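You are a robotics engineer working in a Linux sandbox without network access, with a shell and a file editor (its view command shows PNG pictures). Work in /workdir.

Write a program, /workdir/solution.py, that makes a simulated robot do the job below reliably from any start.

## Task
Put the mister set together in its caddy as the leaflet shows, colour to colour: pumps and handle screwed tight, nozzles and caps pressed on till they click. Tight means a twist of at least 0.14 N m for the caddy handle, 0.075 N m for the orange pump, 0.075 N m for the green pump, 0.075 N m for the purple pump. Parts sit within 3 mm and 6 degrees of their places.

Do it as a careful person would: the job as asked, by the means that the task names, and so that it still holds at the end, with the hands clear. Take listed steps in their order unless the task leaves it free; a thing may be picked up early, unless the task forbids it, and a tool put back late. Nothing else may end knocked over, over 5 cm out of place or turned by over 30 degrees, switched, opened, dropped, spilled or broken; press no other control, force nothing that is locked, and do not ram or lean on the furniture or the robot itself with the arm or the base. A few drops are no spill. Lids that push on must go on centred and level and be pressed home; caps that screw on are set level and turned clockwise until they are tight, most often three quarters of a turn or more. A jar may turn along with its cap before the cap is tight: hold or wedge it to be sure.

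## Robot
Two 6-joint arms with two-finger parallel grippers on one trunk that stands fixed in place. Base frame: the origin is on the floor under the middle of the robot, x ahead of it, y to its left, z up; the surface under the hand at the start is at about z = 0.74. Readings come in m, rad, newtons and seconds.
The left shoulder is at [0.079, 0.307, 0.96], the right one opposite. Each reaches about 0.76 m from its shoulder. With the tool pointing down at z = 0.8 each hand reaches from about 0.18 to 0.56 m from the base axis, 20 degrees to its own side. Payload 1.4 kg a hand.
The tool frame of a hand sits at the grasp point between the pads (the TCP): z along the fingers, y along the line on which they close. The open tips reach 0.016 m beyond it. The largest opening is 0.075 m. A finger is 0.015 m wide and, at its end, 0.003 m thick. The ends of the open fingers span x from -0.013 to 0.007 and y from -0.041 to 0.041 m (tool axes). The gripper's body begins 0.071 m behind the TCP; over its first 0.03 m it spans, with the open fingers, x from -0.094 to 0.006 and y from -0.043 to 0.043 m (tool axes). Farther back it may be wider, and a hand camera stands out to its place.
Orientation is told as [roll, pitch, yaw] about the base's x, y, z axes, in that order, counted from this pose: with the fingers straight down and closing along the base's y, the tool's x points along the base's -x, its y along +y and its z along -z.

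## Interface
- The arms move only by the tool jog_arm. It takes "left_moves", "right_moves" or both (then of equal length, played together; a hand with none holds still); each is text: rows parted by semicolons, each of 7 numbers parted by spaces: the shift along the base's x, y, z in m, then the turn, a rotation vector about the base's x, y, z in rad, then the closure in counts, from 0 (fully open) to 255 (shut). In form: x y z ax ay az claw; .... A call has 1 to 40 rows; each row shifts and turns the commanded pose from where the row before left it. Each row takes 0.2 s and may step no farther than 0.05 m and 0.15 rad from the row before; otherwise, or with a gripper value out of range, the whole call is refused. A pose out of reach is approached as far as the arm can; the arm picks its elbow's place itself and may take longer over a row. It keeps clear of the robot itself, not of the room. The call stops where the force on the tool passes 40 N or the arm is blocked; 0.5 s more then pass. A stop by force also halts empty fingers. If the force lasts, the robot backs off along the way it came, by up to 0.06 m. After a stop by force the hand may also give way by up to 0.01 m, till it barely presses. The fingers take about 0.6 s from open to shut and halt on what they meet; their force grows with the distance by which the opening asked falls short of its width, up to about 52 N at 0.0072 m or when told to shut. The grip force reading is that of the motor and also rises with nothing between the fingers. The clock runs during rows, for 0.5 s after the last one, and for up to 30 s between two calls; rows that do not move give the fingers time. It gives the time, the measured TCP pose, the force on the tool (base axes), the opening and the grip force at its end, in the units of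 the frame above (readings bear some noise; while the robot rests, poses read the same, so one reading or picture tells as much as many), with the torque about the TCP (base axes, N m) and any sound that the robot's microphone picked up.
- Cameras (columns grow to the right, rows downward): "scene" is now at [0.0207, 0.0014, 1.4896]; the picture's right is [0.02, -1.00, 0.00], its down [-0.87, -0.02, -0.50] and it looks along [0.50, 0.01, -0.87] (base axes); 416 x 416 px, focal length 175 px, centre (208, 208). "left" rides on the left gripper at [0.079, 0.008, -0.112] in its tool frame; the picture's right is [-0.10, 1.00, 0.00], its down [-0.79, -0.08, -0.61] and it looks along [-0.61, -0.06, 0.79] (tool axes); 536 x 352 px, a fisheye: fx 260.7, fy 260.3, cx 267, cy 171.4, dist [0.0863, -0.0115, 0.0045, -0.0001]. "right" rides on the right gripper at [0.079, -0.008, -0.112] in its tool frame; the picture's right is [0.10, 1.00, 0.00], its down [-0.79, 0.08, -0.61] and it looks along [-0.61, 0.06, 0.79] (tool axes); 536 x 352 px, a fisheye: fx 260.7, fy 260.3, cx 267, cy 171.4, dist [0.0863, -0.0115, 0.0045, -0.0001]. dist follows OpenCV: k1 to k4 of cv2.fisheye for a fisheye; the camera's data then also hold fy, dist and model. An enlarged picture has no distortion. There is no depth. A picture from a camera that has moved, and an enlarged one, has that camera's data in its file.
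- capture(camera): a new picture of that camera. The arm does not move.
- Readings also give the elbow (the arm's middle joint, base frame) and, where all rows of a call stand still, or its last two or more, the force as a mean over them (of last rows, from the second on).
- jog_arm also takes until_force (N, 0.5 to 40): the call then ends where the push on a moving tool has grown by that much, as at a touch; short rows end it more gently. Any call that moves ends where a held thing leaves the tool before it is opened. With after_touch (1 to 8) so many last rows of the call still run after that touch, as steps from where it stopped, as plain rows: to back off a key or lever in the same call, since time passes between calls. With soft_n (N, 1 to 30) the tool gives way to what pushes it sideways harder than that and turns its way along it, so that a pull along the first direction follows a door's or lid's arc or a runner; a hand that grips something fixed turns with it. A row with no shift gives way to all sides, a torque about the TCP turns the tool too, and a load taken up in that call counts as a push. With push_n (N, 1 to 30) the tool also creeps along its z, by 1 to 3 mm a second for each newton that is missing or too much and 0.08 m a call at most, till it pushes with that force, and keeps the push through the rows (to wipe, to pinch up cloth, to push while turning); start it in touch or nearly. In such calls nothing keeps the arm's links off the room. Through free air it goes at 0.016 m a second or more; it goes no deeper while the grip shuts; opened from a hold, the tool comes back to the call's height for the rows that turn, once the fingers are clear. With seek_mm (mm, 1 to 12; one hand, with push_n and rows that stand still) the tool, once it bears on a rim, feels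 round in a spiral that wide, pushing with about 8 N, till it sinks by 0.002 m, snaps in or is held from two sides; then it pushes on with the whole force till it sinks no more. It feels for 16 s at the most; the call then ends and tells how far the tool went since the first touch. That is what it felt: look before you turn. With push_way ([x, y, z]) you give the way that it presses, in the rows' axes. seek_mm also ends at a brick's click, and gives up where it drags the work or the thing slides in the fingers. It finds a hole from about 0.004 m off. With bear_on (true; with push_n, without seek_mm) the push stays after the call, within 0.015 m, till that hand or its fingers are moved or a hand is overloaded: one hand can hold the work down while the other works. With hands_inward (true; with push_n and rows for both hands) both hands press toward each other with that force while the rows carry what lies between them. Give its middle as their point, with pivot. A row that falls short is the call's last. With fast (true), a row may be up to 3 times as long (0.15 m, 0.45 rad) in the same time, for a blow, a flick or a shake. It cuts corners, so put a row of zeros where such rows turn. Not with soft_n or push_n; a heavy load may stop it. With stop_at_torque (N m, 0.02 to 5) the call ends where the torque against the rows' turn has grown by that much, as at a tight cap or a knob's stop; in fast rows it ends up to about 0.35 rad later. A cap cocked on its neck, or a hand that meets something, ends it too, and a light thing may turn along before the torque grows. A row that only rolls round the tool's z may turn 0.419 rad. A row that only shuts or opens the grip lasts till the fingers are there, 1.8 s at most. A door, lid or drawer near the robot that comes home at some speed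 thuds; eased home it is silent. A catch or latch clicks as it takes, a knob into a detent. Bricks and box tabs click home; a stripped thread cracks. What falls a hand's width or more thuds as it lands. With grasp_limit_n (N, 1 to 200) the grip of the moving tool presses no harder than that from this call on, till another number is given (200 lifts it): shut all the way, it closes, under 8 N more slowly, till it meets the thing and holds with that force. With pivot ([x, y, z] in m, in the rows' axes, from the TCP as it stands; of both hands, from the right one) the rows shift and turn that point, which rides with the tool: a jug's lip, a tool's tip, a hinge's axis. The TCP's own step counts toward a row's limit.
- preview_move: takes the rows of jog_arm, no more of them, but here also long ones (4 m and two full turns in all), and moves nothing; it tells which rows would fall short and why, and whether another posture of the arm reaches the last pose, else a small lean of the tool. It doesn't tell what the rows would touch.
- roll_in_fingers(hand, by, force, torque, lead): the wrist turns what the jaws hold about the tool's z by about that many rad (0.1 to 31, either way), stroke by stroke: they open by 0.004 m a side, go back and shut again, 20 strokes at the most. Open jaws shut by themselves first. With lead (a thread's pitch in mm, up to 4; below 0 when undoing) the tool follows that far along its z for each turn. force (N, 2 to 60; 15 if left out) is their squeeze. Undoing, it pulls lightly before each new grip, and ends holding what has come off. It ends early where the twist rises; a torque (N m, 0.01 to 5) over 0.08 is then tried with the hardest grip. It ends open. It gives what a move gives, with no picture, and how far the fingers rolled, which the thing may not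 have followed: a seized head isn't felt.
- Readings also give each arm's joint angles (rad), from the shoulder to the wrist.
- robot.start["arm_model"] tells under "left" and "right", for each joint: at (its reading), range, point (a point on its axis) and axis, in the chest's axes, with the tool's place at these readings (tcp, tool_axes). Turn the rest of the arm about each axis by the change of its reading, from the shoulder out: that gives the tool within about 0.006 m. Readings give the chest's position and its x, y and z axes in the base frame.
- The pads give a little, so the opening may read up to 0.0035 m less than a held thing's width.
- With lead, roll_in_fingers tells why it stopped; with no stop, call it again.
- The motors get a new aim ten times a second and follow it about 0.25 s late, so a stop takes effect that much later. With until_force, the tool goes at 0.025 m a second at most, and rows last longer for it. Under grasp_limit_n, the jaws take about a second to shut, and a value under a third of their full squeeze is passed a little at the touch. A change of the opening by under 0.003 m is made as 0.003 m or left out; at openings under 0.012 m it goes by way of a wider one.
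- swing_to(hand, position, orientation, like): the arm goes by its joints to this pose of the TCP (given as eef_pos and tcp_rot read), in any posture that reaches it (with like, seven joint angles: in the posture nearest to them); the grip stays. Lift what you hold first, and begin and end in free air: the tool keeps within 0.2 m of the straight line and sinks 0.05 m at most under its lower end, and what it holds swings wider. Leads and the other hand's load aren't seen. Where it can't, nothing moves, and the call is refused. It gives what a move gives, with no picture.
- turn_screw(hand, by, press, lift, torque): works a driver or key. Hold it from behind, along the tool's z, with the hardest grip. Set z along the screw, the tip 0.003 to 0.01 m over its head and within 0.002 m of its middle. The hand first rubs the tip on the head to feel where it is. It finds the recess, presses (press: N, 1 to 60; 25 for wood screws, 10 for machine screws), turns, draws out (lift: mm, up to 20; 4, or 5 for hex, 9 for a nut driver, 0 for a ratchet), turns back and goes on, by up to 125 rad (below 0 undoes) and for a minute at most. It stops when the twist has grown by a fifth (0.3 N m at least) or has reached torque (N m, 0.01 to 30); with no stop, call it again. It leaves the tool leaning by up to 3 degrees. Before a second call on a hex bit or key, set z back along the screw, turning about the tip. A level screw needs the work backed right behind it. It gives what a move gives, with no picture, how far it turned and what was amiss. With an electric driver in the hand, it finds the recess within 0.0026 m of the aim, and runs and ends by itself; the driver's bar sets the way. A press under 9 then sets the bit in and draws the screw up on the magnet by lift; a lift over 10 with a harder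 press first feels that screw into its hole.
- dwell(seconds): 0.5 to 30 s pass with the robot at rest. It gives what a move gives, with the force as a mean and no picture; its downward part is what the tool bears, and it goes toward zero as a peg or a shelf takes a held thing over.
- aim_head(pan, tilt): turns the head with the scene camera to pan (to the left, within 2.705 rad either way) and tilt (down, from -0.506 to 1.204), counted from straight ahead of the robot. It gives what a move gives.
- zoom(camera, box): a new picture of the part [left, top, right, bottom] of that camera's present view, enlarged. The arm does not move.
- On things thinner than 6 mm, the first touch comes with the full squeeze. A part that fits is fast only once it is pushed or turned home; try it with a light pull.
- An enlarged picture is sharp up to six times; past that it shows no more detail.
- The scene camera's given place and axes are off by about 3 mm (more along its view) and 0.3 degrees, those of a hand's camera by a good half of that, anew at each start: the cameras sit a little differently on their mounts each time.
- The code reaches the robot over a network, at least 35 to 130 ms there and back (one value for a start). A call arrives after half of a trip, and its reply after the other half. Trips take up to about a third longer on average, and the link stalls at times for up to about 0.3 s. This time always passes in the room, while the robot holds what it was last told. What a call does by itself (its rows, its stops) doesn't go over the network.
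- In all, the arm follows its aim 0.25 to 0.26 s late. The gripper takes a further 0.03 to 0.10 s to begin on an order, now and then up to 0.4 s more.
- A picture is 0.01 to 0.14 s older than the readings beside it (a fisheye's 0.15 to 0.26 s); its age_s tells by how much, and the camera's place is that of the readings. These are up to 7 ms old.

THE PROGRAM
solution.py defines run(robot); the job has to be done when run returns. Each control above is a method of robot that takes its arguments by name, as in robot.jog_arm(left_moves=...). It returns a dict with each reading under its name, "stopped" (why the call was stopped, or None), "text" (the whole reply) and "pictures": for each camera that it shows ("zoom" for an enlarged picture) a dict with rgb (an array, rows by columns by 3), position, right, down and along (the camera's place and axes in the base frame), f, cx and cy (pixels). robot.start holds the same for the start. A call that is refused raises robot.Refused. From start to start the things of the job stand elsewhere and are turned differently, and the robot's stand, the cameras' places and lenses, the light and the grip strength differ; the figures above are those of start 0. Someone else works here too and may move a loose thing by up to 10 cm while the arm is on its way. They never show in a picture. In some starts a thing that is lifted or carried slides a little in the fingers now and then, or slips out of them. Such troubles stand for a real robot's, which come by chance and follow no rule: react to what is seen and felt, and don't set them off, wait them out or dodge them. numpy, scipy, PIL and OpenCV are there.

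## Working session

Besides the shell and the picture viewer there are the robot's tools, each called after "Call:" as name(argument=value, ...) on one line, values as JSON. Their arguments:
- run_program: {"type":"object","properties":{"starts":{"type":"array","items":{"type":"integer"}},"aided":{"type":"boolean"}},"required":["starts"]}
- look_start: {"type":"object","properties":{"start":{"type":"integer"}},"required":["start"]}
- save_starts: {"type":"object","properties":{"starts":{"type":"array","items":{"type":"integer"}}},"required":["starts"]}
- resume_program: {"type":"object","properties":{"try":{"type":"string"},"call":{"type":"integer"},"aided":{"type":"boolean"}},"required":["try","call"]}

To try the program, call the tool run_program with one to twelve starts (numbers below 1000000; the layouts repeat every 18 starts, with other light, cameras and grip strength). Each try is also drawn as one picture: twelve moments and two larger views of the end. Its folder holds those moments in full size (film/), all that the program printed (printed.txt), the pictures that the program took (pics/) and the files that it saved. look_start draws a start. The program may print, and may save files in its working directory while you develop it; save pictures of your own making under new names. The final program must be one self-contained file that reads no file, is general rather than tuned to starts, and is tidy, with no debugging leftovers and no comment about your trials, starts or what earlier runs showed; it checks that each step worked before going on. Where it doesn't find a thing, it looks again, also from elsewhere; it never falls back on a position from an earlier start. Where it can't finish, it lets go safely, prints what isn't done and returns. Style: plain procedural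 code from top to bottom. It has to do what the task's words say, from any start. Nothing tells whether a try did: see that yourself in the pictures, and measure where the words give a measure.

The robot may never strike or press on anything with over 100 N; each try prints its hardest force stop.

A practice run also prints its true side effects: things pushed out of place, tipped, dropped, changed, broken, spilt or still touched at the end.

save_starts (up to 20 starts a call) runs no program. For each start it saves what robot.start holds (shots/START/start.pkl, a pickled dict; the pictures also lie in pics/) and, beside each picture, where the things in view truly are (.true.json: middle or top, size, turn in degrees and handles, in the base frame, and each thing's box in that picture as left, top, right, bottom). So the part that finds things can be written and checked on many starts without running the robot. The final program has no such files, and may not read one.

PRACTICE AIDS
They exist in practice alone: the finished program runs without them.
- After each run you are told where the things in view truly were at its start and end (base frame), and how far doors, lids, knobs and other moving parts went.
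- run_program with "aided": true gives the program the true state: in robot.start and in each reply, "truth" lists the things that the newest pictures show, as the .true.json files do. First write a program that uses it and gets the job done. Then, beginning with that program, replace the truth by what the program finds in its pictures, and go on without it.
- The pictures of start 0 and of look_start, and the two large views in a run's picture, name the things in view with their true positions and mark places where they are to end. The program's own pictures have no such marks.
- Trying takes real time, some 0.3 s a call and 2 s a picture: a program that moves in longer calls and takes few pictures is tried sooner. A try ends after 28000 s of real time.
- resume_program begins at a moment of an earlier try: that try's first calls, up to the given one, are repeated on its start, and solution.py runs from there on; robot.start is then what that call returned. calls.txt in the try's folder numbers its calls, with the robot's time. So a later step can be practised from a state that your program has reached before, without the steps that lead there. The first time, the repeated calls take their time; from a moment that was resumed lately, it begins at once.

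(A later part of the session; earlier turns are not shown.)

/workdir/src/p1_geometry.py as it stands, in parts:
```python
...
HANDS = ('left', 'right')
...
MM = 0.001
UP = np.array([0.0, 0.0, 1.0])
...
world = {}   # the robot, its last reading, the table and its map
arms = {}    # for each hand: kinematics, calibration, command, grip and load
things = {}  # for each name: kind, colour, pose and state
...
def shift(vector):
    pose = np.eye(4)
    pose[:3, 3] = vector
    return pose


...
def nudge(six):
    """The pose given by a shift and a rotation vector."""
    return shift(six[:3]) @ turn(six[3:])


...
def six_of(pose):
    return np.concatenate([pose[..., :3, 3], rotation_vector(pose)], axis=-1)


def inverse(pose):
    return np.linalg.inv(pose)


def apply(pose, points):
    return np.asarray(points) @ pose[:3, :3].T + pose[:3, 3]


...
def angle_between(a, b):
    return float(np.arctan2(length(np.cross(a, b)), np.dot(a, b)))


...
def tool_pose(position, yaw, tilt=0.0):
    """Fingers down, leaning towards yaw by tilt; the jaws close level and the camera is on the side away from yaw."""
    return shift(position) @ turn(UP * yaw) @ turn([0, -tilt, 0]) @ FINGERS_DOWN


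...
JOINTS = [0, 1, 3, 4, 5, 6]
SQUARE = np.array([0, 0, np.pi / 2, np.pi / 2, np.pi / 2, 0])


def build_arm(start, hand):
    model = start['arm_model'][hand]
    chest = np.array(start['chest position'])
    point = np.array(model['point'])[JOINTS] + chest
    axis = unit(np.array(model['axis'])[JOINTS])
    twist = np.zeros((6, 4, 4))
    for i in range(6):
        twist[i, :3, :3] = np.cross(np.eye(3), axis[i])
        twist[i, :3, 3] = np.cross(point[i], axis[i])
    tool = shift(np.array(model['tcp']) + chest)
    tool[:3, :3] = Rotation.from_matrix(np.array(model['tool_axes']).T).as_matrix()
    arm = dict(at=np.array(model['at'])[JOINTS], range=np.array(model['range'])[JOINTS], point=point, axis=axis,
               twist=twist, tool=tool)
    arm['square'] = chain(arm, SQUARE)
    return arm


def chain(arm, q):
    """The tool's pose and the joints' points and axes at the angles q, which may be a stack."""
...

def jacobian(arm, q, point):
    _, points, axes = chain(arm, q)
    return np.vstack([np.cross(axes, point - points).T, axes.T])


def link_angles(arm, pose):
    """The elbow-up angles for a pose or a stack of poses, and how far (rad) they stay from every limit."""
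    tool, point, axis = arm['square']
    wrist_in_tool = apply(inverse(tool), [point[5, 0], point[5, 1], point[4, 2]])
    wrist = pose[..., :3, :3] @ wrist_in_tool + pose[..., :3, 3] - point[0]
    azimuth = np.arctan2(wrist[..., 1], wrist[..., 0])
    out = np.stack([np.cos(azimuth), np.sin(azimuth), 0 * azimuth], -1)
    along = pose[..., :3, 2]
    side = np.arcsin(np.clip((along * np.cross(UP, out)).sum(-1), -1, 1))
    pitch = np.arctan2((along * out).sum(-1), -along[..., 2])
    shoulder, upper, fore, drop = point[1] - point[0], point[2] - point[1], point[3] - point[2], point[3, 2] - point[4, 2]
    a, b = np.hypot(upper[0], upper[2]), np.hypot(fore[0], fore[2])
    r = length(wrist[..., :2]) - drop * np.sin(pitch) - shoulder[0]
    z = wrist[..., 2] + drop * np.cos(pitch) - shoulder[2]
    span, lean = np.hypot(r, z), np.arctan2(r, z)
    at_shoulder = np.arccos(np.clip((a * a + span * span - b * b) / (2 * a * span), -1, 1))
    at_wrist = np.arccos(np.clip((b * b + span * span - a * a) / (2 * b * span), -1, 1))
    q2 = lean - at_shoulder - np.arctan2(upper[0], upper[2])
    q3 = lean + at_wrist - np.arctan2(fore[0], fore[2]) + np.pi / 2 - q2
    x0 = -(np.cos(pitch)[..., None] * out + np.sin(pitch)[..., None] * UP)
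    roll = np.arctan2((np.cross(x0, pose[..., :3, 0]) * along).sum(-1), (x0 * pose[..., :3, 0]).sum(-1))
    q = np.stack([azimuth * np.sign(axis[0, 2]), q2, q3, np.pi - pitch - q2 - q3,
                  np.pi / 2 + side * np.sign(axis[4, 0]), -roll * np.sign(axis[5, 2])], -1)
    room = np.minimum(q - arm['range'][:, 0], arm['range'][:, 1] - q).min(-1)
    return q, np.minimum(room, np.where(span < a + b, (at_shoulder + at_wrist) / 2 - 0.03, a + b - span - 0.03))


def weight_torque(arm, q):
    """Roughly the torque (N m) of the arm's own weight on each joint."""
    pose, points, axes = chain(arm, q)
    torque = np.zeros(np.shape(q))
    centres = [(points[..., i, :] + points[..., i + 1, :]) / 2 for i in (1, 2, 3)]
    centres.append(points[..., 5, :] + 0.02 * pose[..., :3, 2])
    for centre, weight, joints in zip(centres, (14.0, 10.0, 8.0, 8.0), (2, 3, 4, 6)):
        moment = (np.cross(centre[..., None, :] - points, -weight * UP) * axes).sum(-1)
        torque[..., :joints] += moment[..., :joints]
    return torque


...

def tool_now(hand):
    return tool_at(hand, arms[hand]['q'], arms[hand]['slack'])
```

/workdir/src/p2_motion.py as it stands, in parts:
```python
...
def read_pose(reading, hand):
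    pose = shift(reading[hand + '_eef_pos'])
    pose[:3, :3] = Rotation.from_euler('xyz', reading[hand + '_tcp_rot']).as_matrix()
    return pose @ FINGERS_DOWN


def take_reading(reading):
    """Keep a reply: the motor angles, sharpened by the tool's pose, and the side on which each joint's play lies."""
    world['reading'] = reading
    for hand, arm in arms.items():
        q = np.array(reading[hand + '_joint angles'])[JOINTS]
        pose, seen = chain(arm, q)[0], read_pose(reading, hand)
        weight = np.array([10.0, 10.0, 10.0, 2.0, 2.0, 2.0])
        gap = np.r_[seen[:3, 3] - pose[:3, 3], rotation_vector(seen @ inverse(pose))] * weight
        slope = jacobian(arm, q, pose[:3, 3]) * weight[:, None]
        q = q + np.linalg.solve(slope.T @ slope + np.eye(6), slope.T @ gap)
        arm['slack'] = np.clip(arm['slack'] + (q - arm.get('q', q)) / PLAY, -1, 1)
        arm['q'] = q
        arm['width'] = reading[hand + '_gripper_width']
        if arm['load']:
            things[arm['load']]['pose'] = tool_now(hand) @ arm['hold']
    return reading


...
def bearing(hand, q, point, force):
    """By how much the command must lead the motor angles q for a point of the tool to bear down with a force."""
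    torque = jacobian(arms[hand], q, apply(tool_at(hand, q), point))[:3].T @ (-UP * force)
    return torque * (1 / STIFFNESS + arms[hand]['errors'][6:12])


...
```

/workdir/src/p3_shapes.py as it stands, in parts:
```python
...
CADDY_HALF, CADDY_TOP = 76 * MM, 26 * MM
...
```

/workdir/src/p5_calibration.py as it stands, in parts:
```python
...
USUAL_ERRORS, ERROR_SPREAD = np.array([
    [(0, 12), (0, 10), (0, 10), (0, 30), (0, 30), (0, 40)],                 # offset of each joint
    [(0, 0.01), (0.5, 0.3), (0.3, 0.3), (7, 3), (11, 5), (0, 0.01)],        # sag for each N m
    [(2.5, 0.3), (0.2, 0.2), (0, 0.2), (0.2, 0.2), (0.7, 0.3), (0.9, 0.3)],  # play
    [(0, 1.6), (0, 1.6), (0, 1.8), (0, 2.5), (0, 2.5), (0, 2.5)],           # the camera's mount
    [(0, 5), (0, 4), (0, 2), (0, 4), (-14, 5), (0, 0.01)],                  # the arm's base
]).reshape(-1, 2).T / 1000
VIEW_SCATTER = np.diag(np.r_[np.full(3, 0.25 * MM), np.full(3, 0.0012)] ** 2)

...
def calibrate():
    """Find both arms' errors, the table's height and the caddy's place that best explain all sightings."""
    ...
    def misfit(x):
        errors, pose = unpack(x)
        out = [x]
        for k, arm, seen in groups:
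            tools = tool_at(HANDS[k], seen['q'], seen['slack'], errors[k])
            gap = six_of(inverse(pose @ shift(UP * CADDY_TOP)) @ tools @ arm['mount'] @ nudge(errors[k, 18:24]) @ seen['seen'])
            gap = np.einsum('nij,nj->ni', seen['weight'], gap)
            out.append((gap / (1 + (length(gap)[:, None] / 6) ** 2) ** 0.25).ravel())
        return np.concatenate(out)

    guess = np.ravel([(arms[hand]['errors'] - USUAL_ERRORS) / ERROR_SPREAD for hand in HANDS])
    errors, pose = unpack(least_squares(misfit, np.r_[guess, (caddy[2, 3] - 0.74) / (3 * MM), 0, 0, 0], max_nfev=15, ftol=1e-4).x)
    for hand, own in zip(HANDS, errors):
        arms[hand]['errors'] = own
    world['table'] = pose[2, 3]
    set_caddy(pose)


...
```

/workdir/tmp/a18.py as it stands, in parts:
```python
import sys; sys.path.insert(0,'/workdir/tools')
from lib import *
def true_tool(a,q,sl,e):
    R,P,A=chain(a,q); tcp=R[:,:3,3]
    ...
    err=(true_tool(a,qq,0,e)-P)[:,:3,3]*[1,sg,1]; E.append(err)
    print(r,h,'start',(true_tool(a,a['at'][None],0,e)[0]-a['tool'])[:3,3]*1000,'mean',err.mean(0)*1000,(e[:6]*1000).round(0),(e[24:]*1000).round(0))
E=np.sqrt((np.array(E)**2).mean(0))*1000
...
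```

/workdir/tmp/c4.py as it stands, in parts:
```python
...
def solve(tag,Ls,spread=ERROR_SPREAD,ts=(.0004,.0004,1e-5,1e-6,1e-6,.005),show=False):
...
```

```bash
cd /workdir && cp -r src src_bak_040 && python3 - <<'EOF'
import re
p='src/p1_geometry.py'; s=open(p).read()
a=s.index('def jacobian('); b=s.index('def link_angles(')
s=s[:a]+'''def jacobian(points, axes, point):
    """For each joint, the shift of a point and the turn that one rad of that joint gives."""
    return np.concatenate([np.cross(axes, point[..., None, :] - points), axes], -1)


'''+s[b:]
a=s.index('def weight_torque('); b=s.index('def tool_now(')
s=s[:a]+'''def weight_torque(pose, points, axes):
    """Roughly the torque (N m) of the arm's own weight on each joint."""
    torque = np.zeros(axes.shape[:-1])
    centres = [(points[..., i, :] + points[..., i + 1, :]) / 2 for i in (1, 2, 3)]
    centres.append(points[..., 5, :] + 0.02 * pose[..., :3, 2])
    for centre, weight, joints in zip(centres, (14.0, 10.0, 8.0, 8.0), (2, 3, 4, 6)):
        lever = centre[..., None, :] - points[..., :joints, :]
        torque[..., :joints] += weight * (lever[..., 0] * axes[..., :joints, 1] - lever[..., 1] * axes[..., :joints, 0])
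    return torque


def joint_error(arm, q, slack, errors):
    """Link angles less motor angles: fixed offsets, sag under weight, play on the side that slack tells, and angles
    that displace the tool as if the arm's base had moved, as far as the joints can."""
    pose, points, axes = chain(arm, q)
    slope = jacobian(points, axes, pose[..., :3, 3])
    move = errors[24:27] + np.cross(errors[27:30], pose[..., :3, 3] - arm['point'][0])
    move = np.concatenate(np.broadcast_arrays(move, errors[27:30]), -1)
    angles = np.linalg.solve(slope @ slope.swapaxes(-1, -2) + 1e-9 * np.eye(6), slope @ move[..., None])[..., 0]
    angles /= np.maximum(np.abs(angles).max(-1, keepdims=True) / MOST_DISPLACEMENT, 1)
    return errors[:6] + errors[6:12] * weight_torque(pose, points, axes) - errors[12:18] * slack + angles


def motor_angles(hand, pose):
    """The motor angles that truly bring the tool to a pose, and their room to the limits."""
    arm = arms[hand]
    q, room = link_angles(arm, pose)
    motor = q
    for _ in range(4):
        motor = q - joint_error(arm, motor, 0.0, arm['errors'])
    return motor, np.minimum(room, room_of(arm, motor))


def tool_at(hand, q, slack=0.0, errors=None):
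    """Where the tool truly is at these motor angles."""
    arm = arms[hand]
    return chain(arm, q + joint_error(arm, q, slack, arm['errors'] if errors is None else errors))[0]


'''+s[b:]
s=s.replace('''    room = np.minimum(q - arm['range'][:, 0], arm['range'][:, 1] - q).min(-1)
    return q, np.minimum(room, np.where(span < a + b, (at_shoulder + at_wrist) / 2 - 0.03, a + b - span - 0.03))
''','''    return q, np.minimum(room_of(arm, q), np.where(span < a + b, 1.0, a + b - span - 0.03))
''')
s=s.replace('''def link_angles(arm, pose):
    """The elbow-up angles for a pose or a stack of poses, and how far (rad) they stay from every limit."""
''','''def room_of(arm, q):
    """How far (rad) angles stay from every limit, the straight elbow included."""
    limits = np.minimum(q - arm['range'][:, 0], arm['range'][:, 1] - q).min(-1)
    return np.minimum(limits, (q[..., 2] - arm['straight']) / 2 - 0.03)


def link_angles(arm, pose):
    """The elbow-up angles for a pose or a stack of poses, and their room to the limits."""
''')
s=s.replace('''    arm['square'] = chain(arm, SQUARE)
''','''    arm['square'] = chain(arm, SQUARE)
    upper, fore = np.diff(arm['square'][1][1:4], axis=0)
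    arm['straight'] = SQUARE[2] - angle_between(upper * [1, 0, 1], fore * [1, 0, 1])
''')
s=s.replace('''SQUARE = np.array([0, 0, np.pi / 2, np.pi / 2, np.pi / 2, 0])
''','''SQUARE = np.array([0, 0, np.pi / 2, np.pi / 2, np.pi / 2, 0])
MOST_DISPLACEMENT = 0.148
''')
open(p,'w').write(s)
p='src/p2_motion.py'; s=open(p).read()
s=s.replace('''        pose, seen = chain(arm, q)[0], read_pose(reading, hand)
''','''        (pose, points, axes), seen = chain(arm, q), read_pose(reading, hand)
''').replace('''        slope = jacobian(arm, q, pose[:3, 3]) * weight[:, None]
        q = q + np.linalg.solve(slope.T @ slope + np.eye(6), slope.T @ gap)
''','''        slope = jacobian(points, axes, pose[:3, 3]) * weight
        q = q + np.linalg.solve(slope @ slope.T + np.eye(6), slope @ gap)
''').replace('''    torque = jacobian(arms[hand], q, apply(tool_at(hand, q), point))[:3].T @ (-UP * force)
''','''    torque = jacobian(*chain(arms[hand], q)[1:], apply(tool_at(hand, q), point))[:, :3] @ (-UP * force)
''')
open(p,'w').write(s)
EOF
cat >> tools/lib.py <<'EOF'
_load_cp0 = load_cp
def _upgrade():
    for arm in arms.values():
        upper, fore = np.diff(arm['square'][1][1:4], axis=0)
        arm['straight'] = SQUARE[2] - angle_between(upper * [1, 0, 1], fore * [1, 0, 1])
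def load_cp(path):
    d = _load_cp0(path); _upgrade(); return d
_load_view0 = load_view
def load_view(path):
    v = _load_view0(path); _upgrade(); return v
EOF
cat > tmp/b1.py <<'EOF'
import sys; sys.path.insert(0,'/workdir/tools')
from lib import *
import importlib.util
old={}; exec(''.join(open(f).read() for f in sorted(glob.glob('/workdir/src_bak_040/p[0-9]*.py'))),old)
d=load_cp('039_start43/cp_ready.pkl'); a=arms['left']
print(a['straight'], a['range'].T)
q=np.array([[.1,.5,1.,1.2,1.4,.3],[.3,1.1,.5,.9,1.7,-1]])
print(weight_torque(*chain(a,q)), old['weight_torque'](a,q))
P=chain(a,q)[0]; print(link_angles(a,P), old['link_angles'](a,P))
print([ (k,v.get('middle'),v.get('turn')) for k,v in d['truth'].items() if 'cadd' in k and 'handle' not in k], list(d['truth'].values())[0])
EOF
OMP_NUM_THREADS=1 python3 tmp/b1.py; OMP_NUM_THREADS=1 python3 - <<'EOF'
import sys,glob; sys.path.insert(0,'/workdir/tools')
src=open('/workdir/tmp/a18.py').read().replace("from lib import *","from lib import *\nold={}; exec(''.join(open(f).read() for f in sorted(glob.glob('/workdir/src_bak_040/p[0-9]*.py'))),old); joint_error=old['joint_error']")
src=src.replace("(e[:6]*1000).round(0),(e[24:]*1000).round(0))","'\\n',(e.reshape(5,6)*1000).round(1).tolist())")
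exec(src)
EOF
```

```text
0.23994334906698112 [[-2.58 -1.54  0.03 -1.54  0.03 -2.06]
 [ 3.02  2.06  3.05  1.54  3.11  2.06]]
[[ 0.    9.93  5.75  0.71  0.07 -0.  ]
 [ 0.   13.87  6.1   0.92 -0.05 -0.  ]] [[ 0.    9.93  5.75  0.71  0.07 -0.  ]
 [ 0.   13.87  6.1   0.92 -0.05 -0.  ]]
(array([[ 0.1,  0.5,  1. ,  1.2,  1.4,  0.3],
       [ 0.3,  1.1,  0.5,  0.9,  1.7, -1. ]]), array([0.34, 0.1 ])) (array([[ 0.1,  0.5,  1. ,  1.2,  1.4,  0.3],
       [ 0.3,  1.1,  0.5,  0.9,  1.7, -1. ]]), array([0.34, 0.1 ]))
[('bamboo caddy', None, None)] {'name': 'bamboo caddy', 'centre': [0.538, 0.056, 0.76], 'size': [0.152, 0.152, 0.041], 'yaw': 10.0, 'tilt': 0, 'foot_top_z': [0.74, 0.781]}
44 left start [ 2.78 16.38 -3.  ] mean [-4.95  5.98 -2.05] 
 [[9.6, 12.0, 14.3, 75.1, -11.7, -9.7], [0.0, 0.5, 0.8, 7.5, 15.5, -0.0], [2.4, 0.3, 0.1, 0.3, -0.1, 0.8], [-1.7, -1.7, -2.0, -2.5, 1.1, 1.5], [23.0, 4.6, -1.0, 7.6, -22.5, 7.4]]
44 right start [-1.47  5.54 -0.85] mean [-1.32 -1.73 -3.13] 
 [[5.3, 5.0, -3.0, -43.3, -8.6, 5.9], [0.0, 0.6, 0.5, 5.4, 16.6, -0.0], [2.6, 0.2, 0.1, 0.2, 0.4, 0.8], [0.1, 1.0, -0.9, -3.9, 0.6, 0.4], [-9.9, 0.3, -0.9, 1.1, -15.0, -9.8]]
42 left start [ 2.16  2.87 -0.56] mean [ 0.58  1.52 -3.14] 
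 [[4.1, 4.0, 1.5, -18.8, 25.9, -12.4], [0.0, 0.7, 0.6, 4.2, 13.1, -0.0], [2.7, 0.4, 0.2, 0.1, 0.9, 0.9], [0.0, 0.6, -0.6, 0.6, -0.8, -0.6], [-0.2, 0.8, -1.0, -0.8, -16.3, -11.3]]
42 right start [-0.48  0.91 -0.77] mean [-1.7  -2.23 -3.64] 
 [[19.2, 11.5, 5.3, -64.8, -0.2, 19.0], [-0.0, 0.6, 0.4, 4.9, 18.6, -0.0], [2.6, 0.5, 0.2, 0.2, 0.6, 0.7], [-0.8, 1.0, -0.2, -0.3, -0.8, -0.2], [-13.1, 0.2, 1.6, 2.8, -21.5, -23.3]]
43 left start [-0.93 -7.24 -1.18] mean [-3.23  1.97 -2.89] 
 [[22.5, 14.8, 6.9, 49.1, 15.1, -10.0], [0.0, 0.5, 0.3, 9.0, 15.2, -0.0], [2.5, 0.2, -0.0, 0.2, 0.7, 0.8], [-1.5, -0.1, -1.5, -2.3, 0.6, 1.1], [14.1, -3.2, -3.0, -2.2, -26.4, 22.6]]
[0.39 0.   1.02] [1.22 0.82 0.77]
[0.32 0.   1.02] [1.16 1.15 0.71]
[0.39 0.   0.9 ] [1.49 1.16 0.8 ]
[0.25 0.   1.02] [1.14 1.59 0.8 ]
[0.32 0.   0.9 ] [1.5  1.44 0.76]
[0.25 0.   0.9 ] [1.48 1.82 0.81]
[0.46 0.   0.78] [2.   1.4  1.04]
[0.39 0.   0.78] [1.87 1.56 1.21]
```

```bash
cd /workdir && python3 - <<'EOF'
p='src/p5_calibration.py'; s=open(p).read()
a=s.index('    [(0, 12), (0, 10)'); b=s.index(']).reshape(-1, 2).T')
s=s[:a]+'''    [(0, 14), (7, 9), (4, 9), (0, 45), (0, 30), (0, 45)],                      # offset of each joint
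    [(0, 0.01), (0.55, 0.2), (0.5, 0.25), (6.5, 2.5), (15, 3), (0, 0.01)],     # sag for each N m
    [(2.55, 0.2), (0.3, 0.2), (0.1, 0.2), (0.2, 0.2), (0.5, 0.3), (0.8, 0.2)],  # play
    [(0, 1.5), (0, 1.5), (0, 1.6), (0, 2.5), (0, 2.5), (0, 2.5)],              # the camera's mount
    [(0, 14), (0, 4), (0, 2), (0, 5), (-20, 6), (0, 16)],                      # displacement
'''+s[b:]
s=s.replace('''VIEW_SCATTER =''','''TRUEST_POSTURE = np.array([0, 0.3, 1.55, 1.29, np.pi / 2, 0])  # here the tool is within a few mm of where it is read
VIEW_SCATTER =''')
s=s.replace('''        for k, arm, seen in groups:
            tools = tool_at(HANDS[k], seen['q'], seen['slack'], errors[k])
''','''        for k, arm, seen in groups:
            out.append((tool_at(HANDS[k], TRUEST_POSTURE, 0.0, errors[k]) - chain(arm, TRUEST_POSTURE)[0])[:3, 3] / (2.5 * MM))
            tools = tool_at(HANDS[k], seen['q'], seen['slack'], errors[k])
''')
s=s.replace('''        arms[hand]['errors'] = own
    world['table'] = pose[2, 3]
''','''        arms[hand]['errors'] = own
    world['table'] = pose[2, 3]
''')
open(p,'w').write(s)
EOF
cat > tmp/b2.py <<'EOF'
import sys; sys.path.insert(0,'/workdir/tools')
from lib import *
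import time
for r in (37,38,39,41,42,43,46,47,48,52,53):
    d=load_cp('039_start%d/cp_ready.pkl'%r)
    if r==37: print(link_angles(arms['left'],tool_pose([.36,.3,.97],0)))
    old=things['caddy']['pose'].copy()
    for a in arms.values(): a['errors']=USUAL_ERRORS.copy()
    t=time.time(); calibrate(); calibrate(); t=time.time()-t
    C=things['caddy']['pose']; tr=d['truth']['bamboo caddy']['centre']
    out=[]
    for h in HANDS:
        a=arms[h]; S=[s for s in world['sightings'] if s['hand']==h]
        g=np.array([six_of(inverse(C@shift(UP*CADDY_TOP))@tool_at(h,s['q'],s['slack'])@a['mount']@nudge(a['errors'][18:24])@s['seen']) for s in S])
        out.append('%s n%d rms %.2f chi %.0f'%(h[0],len(S),np.sqrt((g[:,:3]**2).sum(1).mean())*1000,(((a['errors']-USUAL_ERRORS)/ERROR_SPREAD)**2).sum()))
    print(r,'old',(old[:3,3]-[tr[0],tr[1],.74])*1000,'new',(C[:3,3]-[tr[0],tr[1],.74])*1000,out,'%.1fs'%t)
EOF
OMP_NUM_THREADS=1 python3 tmp/b2.py
```

```text
(array([-0.  ,  0.28,  1.55,  1.32,  1.57, -0.  ]), np.float64(0.22010998224132572))
37 old [1.93 7.7  1.39] new [1.57 0.51 1.8 ] ['l n8 rms 0.36 chi 14', 'r n8 rms 0.30 chi 5'] 1.0s
38 old [-3.87  2.07  1.22] new [0.05 1.22 1.33] ['l n8 rms 0.36 chi 8', 'r n8 rms 0.50 chi 5'] 1.0s
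39 old [1.12 0.78 1.99] new [-0.04  0.31  1.45] ['l n8 rms 0.33 chi 7', 'r n8 rms 0.30 chi 5'] 0.9s
41 old [3.18 4.14 3.24] new [2.06 0.4  2.23] ['l n8 rms 0.46 chi 5', 'r n8 rms 0.31 chi 11'] 1.0s
42 old [ 9.58  5.94 -0.18] new [ 0.73  0.02 -0.04] ['l n8 rms 0.39 chi 4', 'r n8 rms 0.34 chi 8'] 1.8s
43 old [-10.41   2.86   1.08] new [0.62 0.82 1.29] ['l n8 rms 0.23 chi 13', 'r n8 rms 0.35 chi 10'] 1.4s
46 old [-0.48 -2.    1.09] new [0.34 0.85 0.86] ['l n8 rms 0.40 chi 12', 'r n8 rms 0.23 chi 10'] 1.1s
47 old [-6.33  2.6   3.1 ] new [-1.03  0.13  2.24] ['l n8 rms 0.42 chi 10', 'r n8 rms 0.39 chi 6'] 1.0s
48 old [-5.71  0.45  2.87] new [0.68 0.51 1.86] ['l n8 rms 0.45 chi 10', 'r n8 rms 0.36 chi 9'] 1.0s
52 old [1.36 2.17 1.96] new [-0.17  0.3   0.3 ] ['l n8 rms 0.38 chi 18', 'r n8 rms 0.31 chi 16'] 2.1s
53 old [-5.5   1.37  1.52] new [ 0.01 -0.1   1.56] ['l n8 rms 0.22 chi 7', 'r n8 rms 0.38 chi 10'] 1.0s
```

```bash
cd /workdir
cat runs/03[5-9]*/dev.txt | grep -o "heard[^']*" | sort | uniq -c | sort -rn | head; cat runs/03[5-9]*/dev.txt | grep ROBOT | sed 's/^\[[0-9]* [0-9]*s\]//; s/[0-9.-]\+/N/g' | sort | uniq -c | sort -rn | head -20 | cut -c1-260; cat exp/log.py exp/full.py; cat tools/log.sh
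```

```text
      7 heard: snap
      1 heard: thud
     27    ROBOT jog_arm ['stops so far: N']
      7    ROBOT jog_arm ['heard: snap']
      2    ROBOT jog_arm ['stopped in row N (right hand): the torque grew by the amount asked; the commanded pose is now the measured one']
      1    ROBOT swing_to ['stops so far: N']
      1    ROBOT swing_to ['stopped (left hand): the held thing left the tool; the commanded pose is now the measured one']
      1    ROBOT jog_arm ['stops so far: N', 'stopped in row N (right hand): the arm was blocked; the commanded pose is now the measured one']
      1    ROBOT jog_arm ['stopped in row N (right hand): the held thing left the tool; the commanded pose is now the measured one']
      1    ROBOT jog_arm ['stopped in row N (left hand): the arm was blocked; the commanded pose is now the measured one']
      1    ROBOT jog_arm ['left hand out of reach, approached as far as the arm can: row N (row N: joint N at its end (N is at the shoulder); short by N m and N rad)']
      1    ROBOT jog_arm ['heard: thud', 'stops so far: N']
def true_of(n): return _DEV.get('truth', {}).get({'funnel': 'refill funnel', 'handle': 'caddy handle', 'caddy': 'bamboo caddy'}.get(n, n))
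_put_in0 = put_in
def put_in(name):
    if is_set(name): return
    checkpoint('%s_%d' % (name.replace(' ', '_'), _DEV['calls']))
    _put_in0(name)
    t, c = true_of(name), true_of('caddy')
    say('DONE', name, t and c and ((np.array(t['centre']) - c['centre']) * 1000, {k: v for k, v in t.items() if k not in ('name', 'centre', 'size', 'box')}))
_recover0 = recover
def recover():
    _DEV['troubles'] = _DEV.get('troubles', 0) + 1
    say(' '.join(l.split(', in ')[-1].strip() for l in _tb.format_exc().split('\n') if ', in ' in l))
    if _DEV['troubles'] > _DEV.get('max troubles', 8): raise RuntimeError('too many troubles')
    _recover0()
_get_ready0 = get_ready
def get_ready():
    _get_ready0(); checkpoint('ready')
def experiment(robot):
    _DEV['max troubles'] = 6
    _final_run(robot)
#!/bin/bash
# short log of a run: log.sh RUN [from call] [to call]
awk -F'[][ ]' -v a=${2:-0} -v b=${3:-99999} '/^\[/{c=$2} c>=a && c<=b' /workdir/runs/$1/dev.txt | grep -v "${SKIP:-fit v\|try v\|plunge to\|CHECKPOINT\|  block \|  found \|   press }" | cut -c1-${W:-200}
```

```bash
cd /workdir && grep -n "left the tool" runs/03[5-9]*/dev.txt | cut -c1-150; SKIP="try v\|  block \|  found " W=170 tools/log.sh 039_start37 | grep -B12 -A22 "left the tool" | head -70
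```

```text
runs/039_start37/dev.txt:107:[164 294s]   ROBOT jog_arm ['stopped in row 7 (right hand): the held thing left the tool; the commanded pose is now the m
runs/039_start37/dev.txt:108:[165 299s] TROUBLE the right arm stopped: stopped in row 7 (right hand): the held thing left the tool; the commanded pose
runs/039_start43/dev.txt:196:[262 486s]   ROBOT swing_to ['stopped (left hand): the held thing left the tool; the commanded pose is now the measured o
[144 256s]   fit v31 l caddy 1.00 n167 [ 0.1  0.1 -0. ] [ 0. -0.  0.]
[145 259s]    plunge to 21.5 miss [-0.31 -0.09 -0.55] trim [ 1.06 -3.3   0.71]
[146 262s]    plunge to 11.0 miss [-0.46  0.19  0.48] trim [ 1.21 -3.26  0.99]
[152 269s]   fit v32 l caddy 1.00 n176 [-0.5 -0.1  0.3] [ 0. -0. -0.]
[152 269s]   fit v32 l bottle 0.89 n90 [ 0.4 -0.2 -0.2] [-0.5 -0.  -0. ]
[152 269s]   fit v32 l bottle 0.55 n125 [0.2 0.  2.2] [-0.1  0.5 -0. ]
[152 269s]   inspect purple bottle off [ 0.41 -0.19 -0.24] tilt 0.5 share 0.89
[152 269s] DONE purple bottle (array([16., 52., 31.]), {'yaw': 152.0, 'tilt': 0, 'foot_top_z': [0.749, 0.833]})
[152 269s] CHECKPOINT orange_bottle_152 call 152
[152 269s]  plan orange bottle right lean 30 grasp 0.9 onward 1.2
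[157 286s]   fit v33 r bottle 0.91 n170 [-0.2  0.   0.2] [-0.   0.1 -0. ]
[163 294s]   fit v34 r bottle 0.92 n184 [ 0.  -0.1 -0.2] [ 0.  -0.1  0. ]
[164 294s]   ROBOT jog_arm ['stopped in row 7 (right hand): the held thing left the tool; the commanded pose is now the measured one']
[165 299s] TROUBLE the right arm stopped: stopped in row 7 (right hand): the held thing left the tool; the commanded pose is now the measured one
[165 299s] do_step put_in put_in set_on_seat travel follow send
[181 310s]   fit v35 s caddy 1.00 n148 [-0.5 -0.5  0. ] [-0.  0. -0.]
[181 310s]   fit v35 s rack 1.00 n134 [-1.1 -0.1  0. ] [ 0.   0.  -0.4]
[181 310s]   fit v35 s leaflet 0.99 n77 [0. 0. 0.] [-0. -0. -0.]
[181 310s]   fit v35 s bottle 0.97 n62 [-0.   0.1 -0.1] [ 0. -0.  0.]
[181 310s]   fit v35 s pump 0.80 n60 [ 0.  -0.2 -0.3] [ 0.  -0.8 -0.6]
[181 310s]   fit v35 s pump 0.86 n50 [ 0.7  0.6 -0.5] [-0.  -4.4 -7.6]
[181 310s]   fit v35 s pump 0.86 n58 [ 0.2 -0.  -0.2] [ 0.  -2.2  0.9]
[181 310s]   fit v35 s nozzle 1.00 n16 [-0.1 -0.  -0. ] [-0.  0. -0.]
[181 310s]   fit v35 s nozzle 1.00 n16 [ 0.1 -0.1  0. ] [-0.  0. -0.]
[181 310s]   fit v35 s cap 1.00 n25 [-0.   0.  -0.2] [-0.  0. -0.]
[181 310s]   fit v35 s cap 1.00 n28 [-0.1  0.  -0.2] [ 0.  0. -0.]
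[181 310s]   fit v35 s cap 1.00 n28 [-0.1  0.  -0.2] [0. 0. 0.]
[181 310s]   fit v35 s handle 0.98 n82 [-0.   0.  -0.1] [-0.  0.  0.]
[181 310s] CHECKPOINT green_bottle_181 call 181
[181 310s]  plan green bottle left lean 40 grasp 1.4 onward 2.1
[185 326s]   fit v36 l bottle 0.87 n171 [ 2.3 -1.4  0.2] [-0.  -0.1  0. ]
[191 334s]   fit v37 l bottle 0.89 n192 [0.3 0.1 0.2] [ 0. -0. -0.]
[194 340s]   fit v38 l bottle 0.93 n88 [ 0.3 -0.1 -0.2] [0.2 1.  0. ]
[194 340s]   fit v38 l caddy 1.00 n122 [-0.1 -0.2 -0.4] [ 0.  -0.   0.1]
[194 340s]   attempt green bottle 0
[195 343s]    plunge to 30.6 miss [-0.21  4.35 -1.4 ] trim [0. 0. 0.]
```

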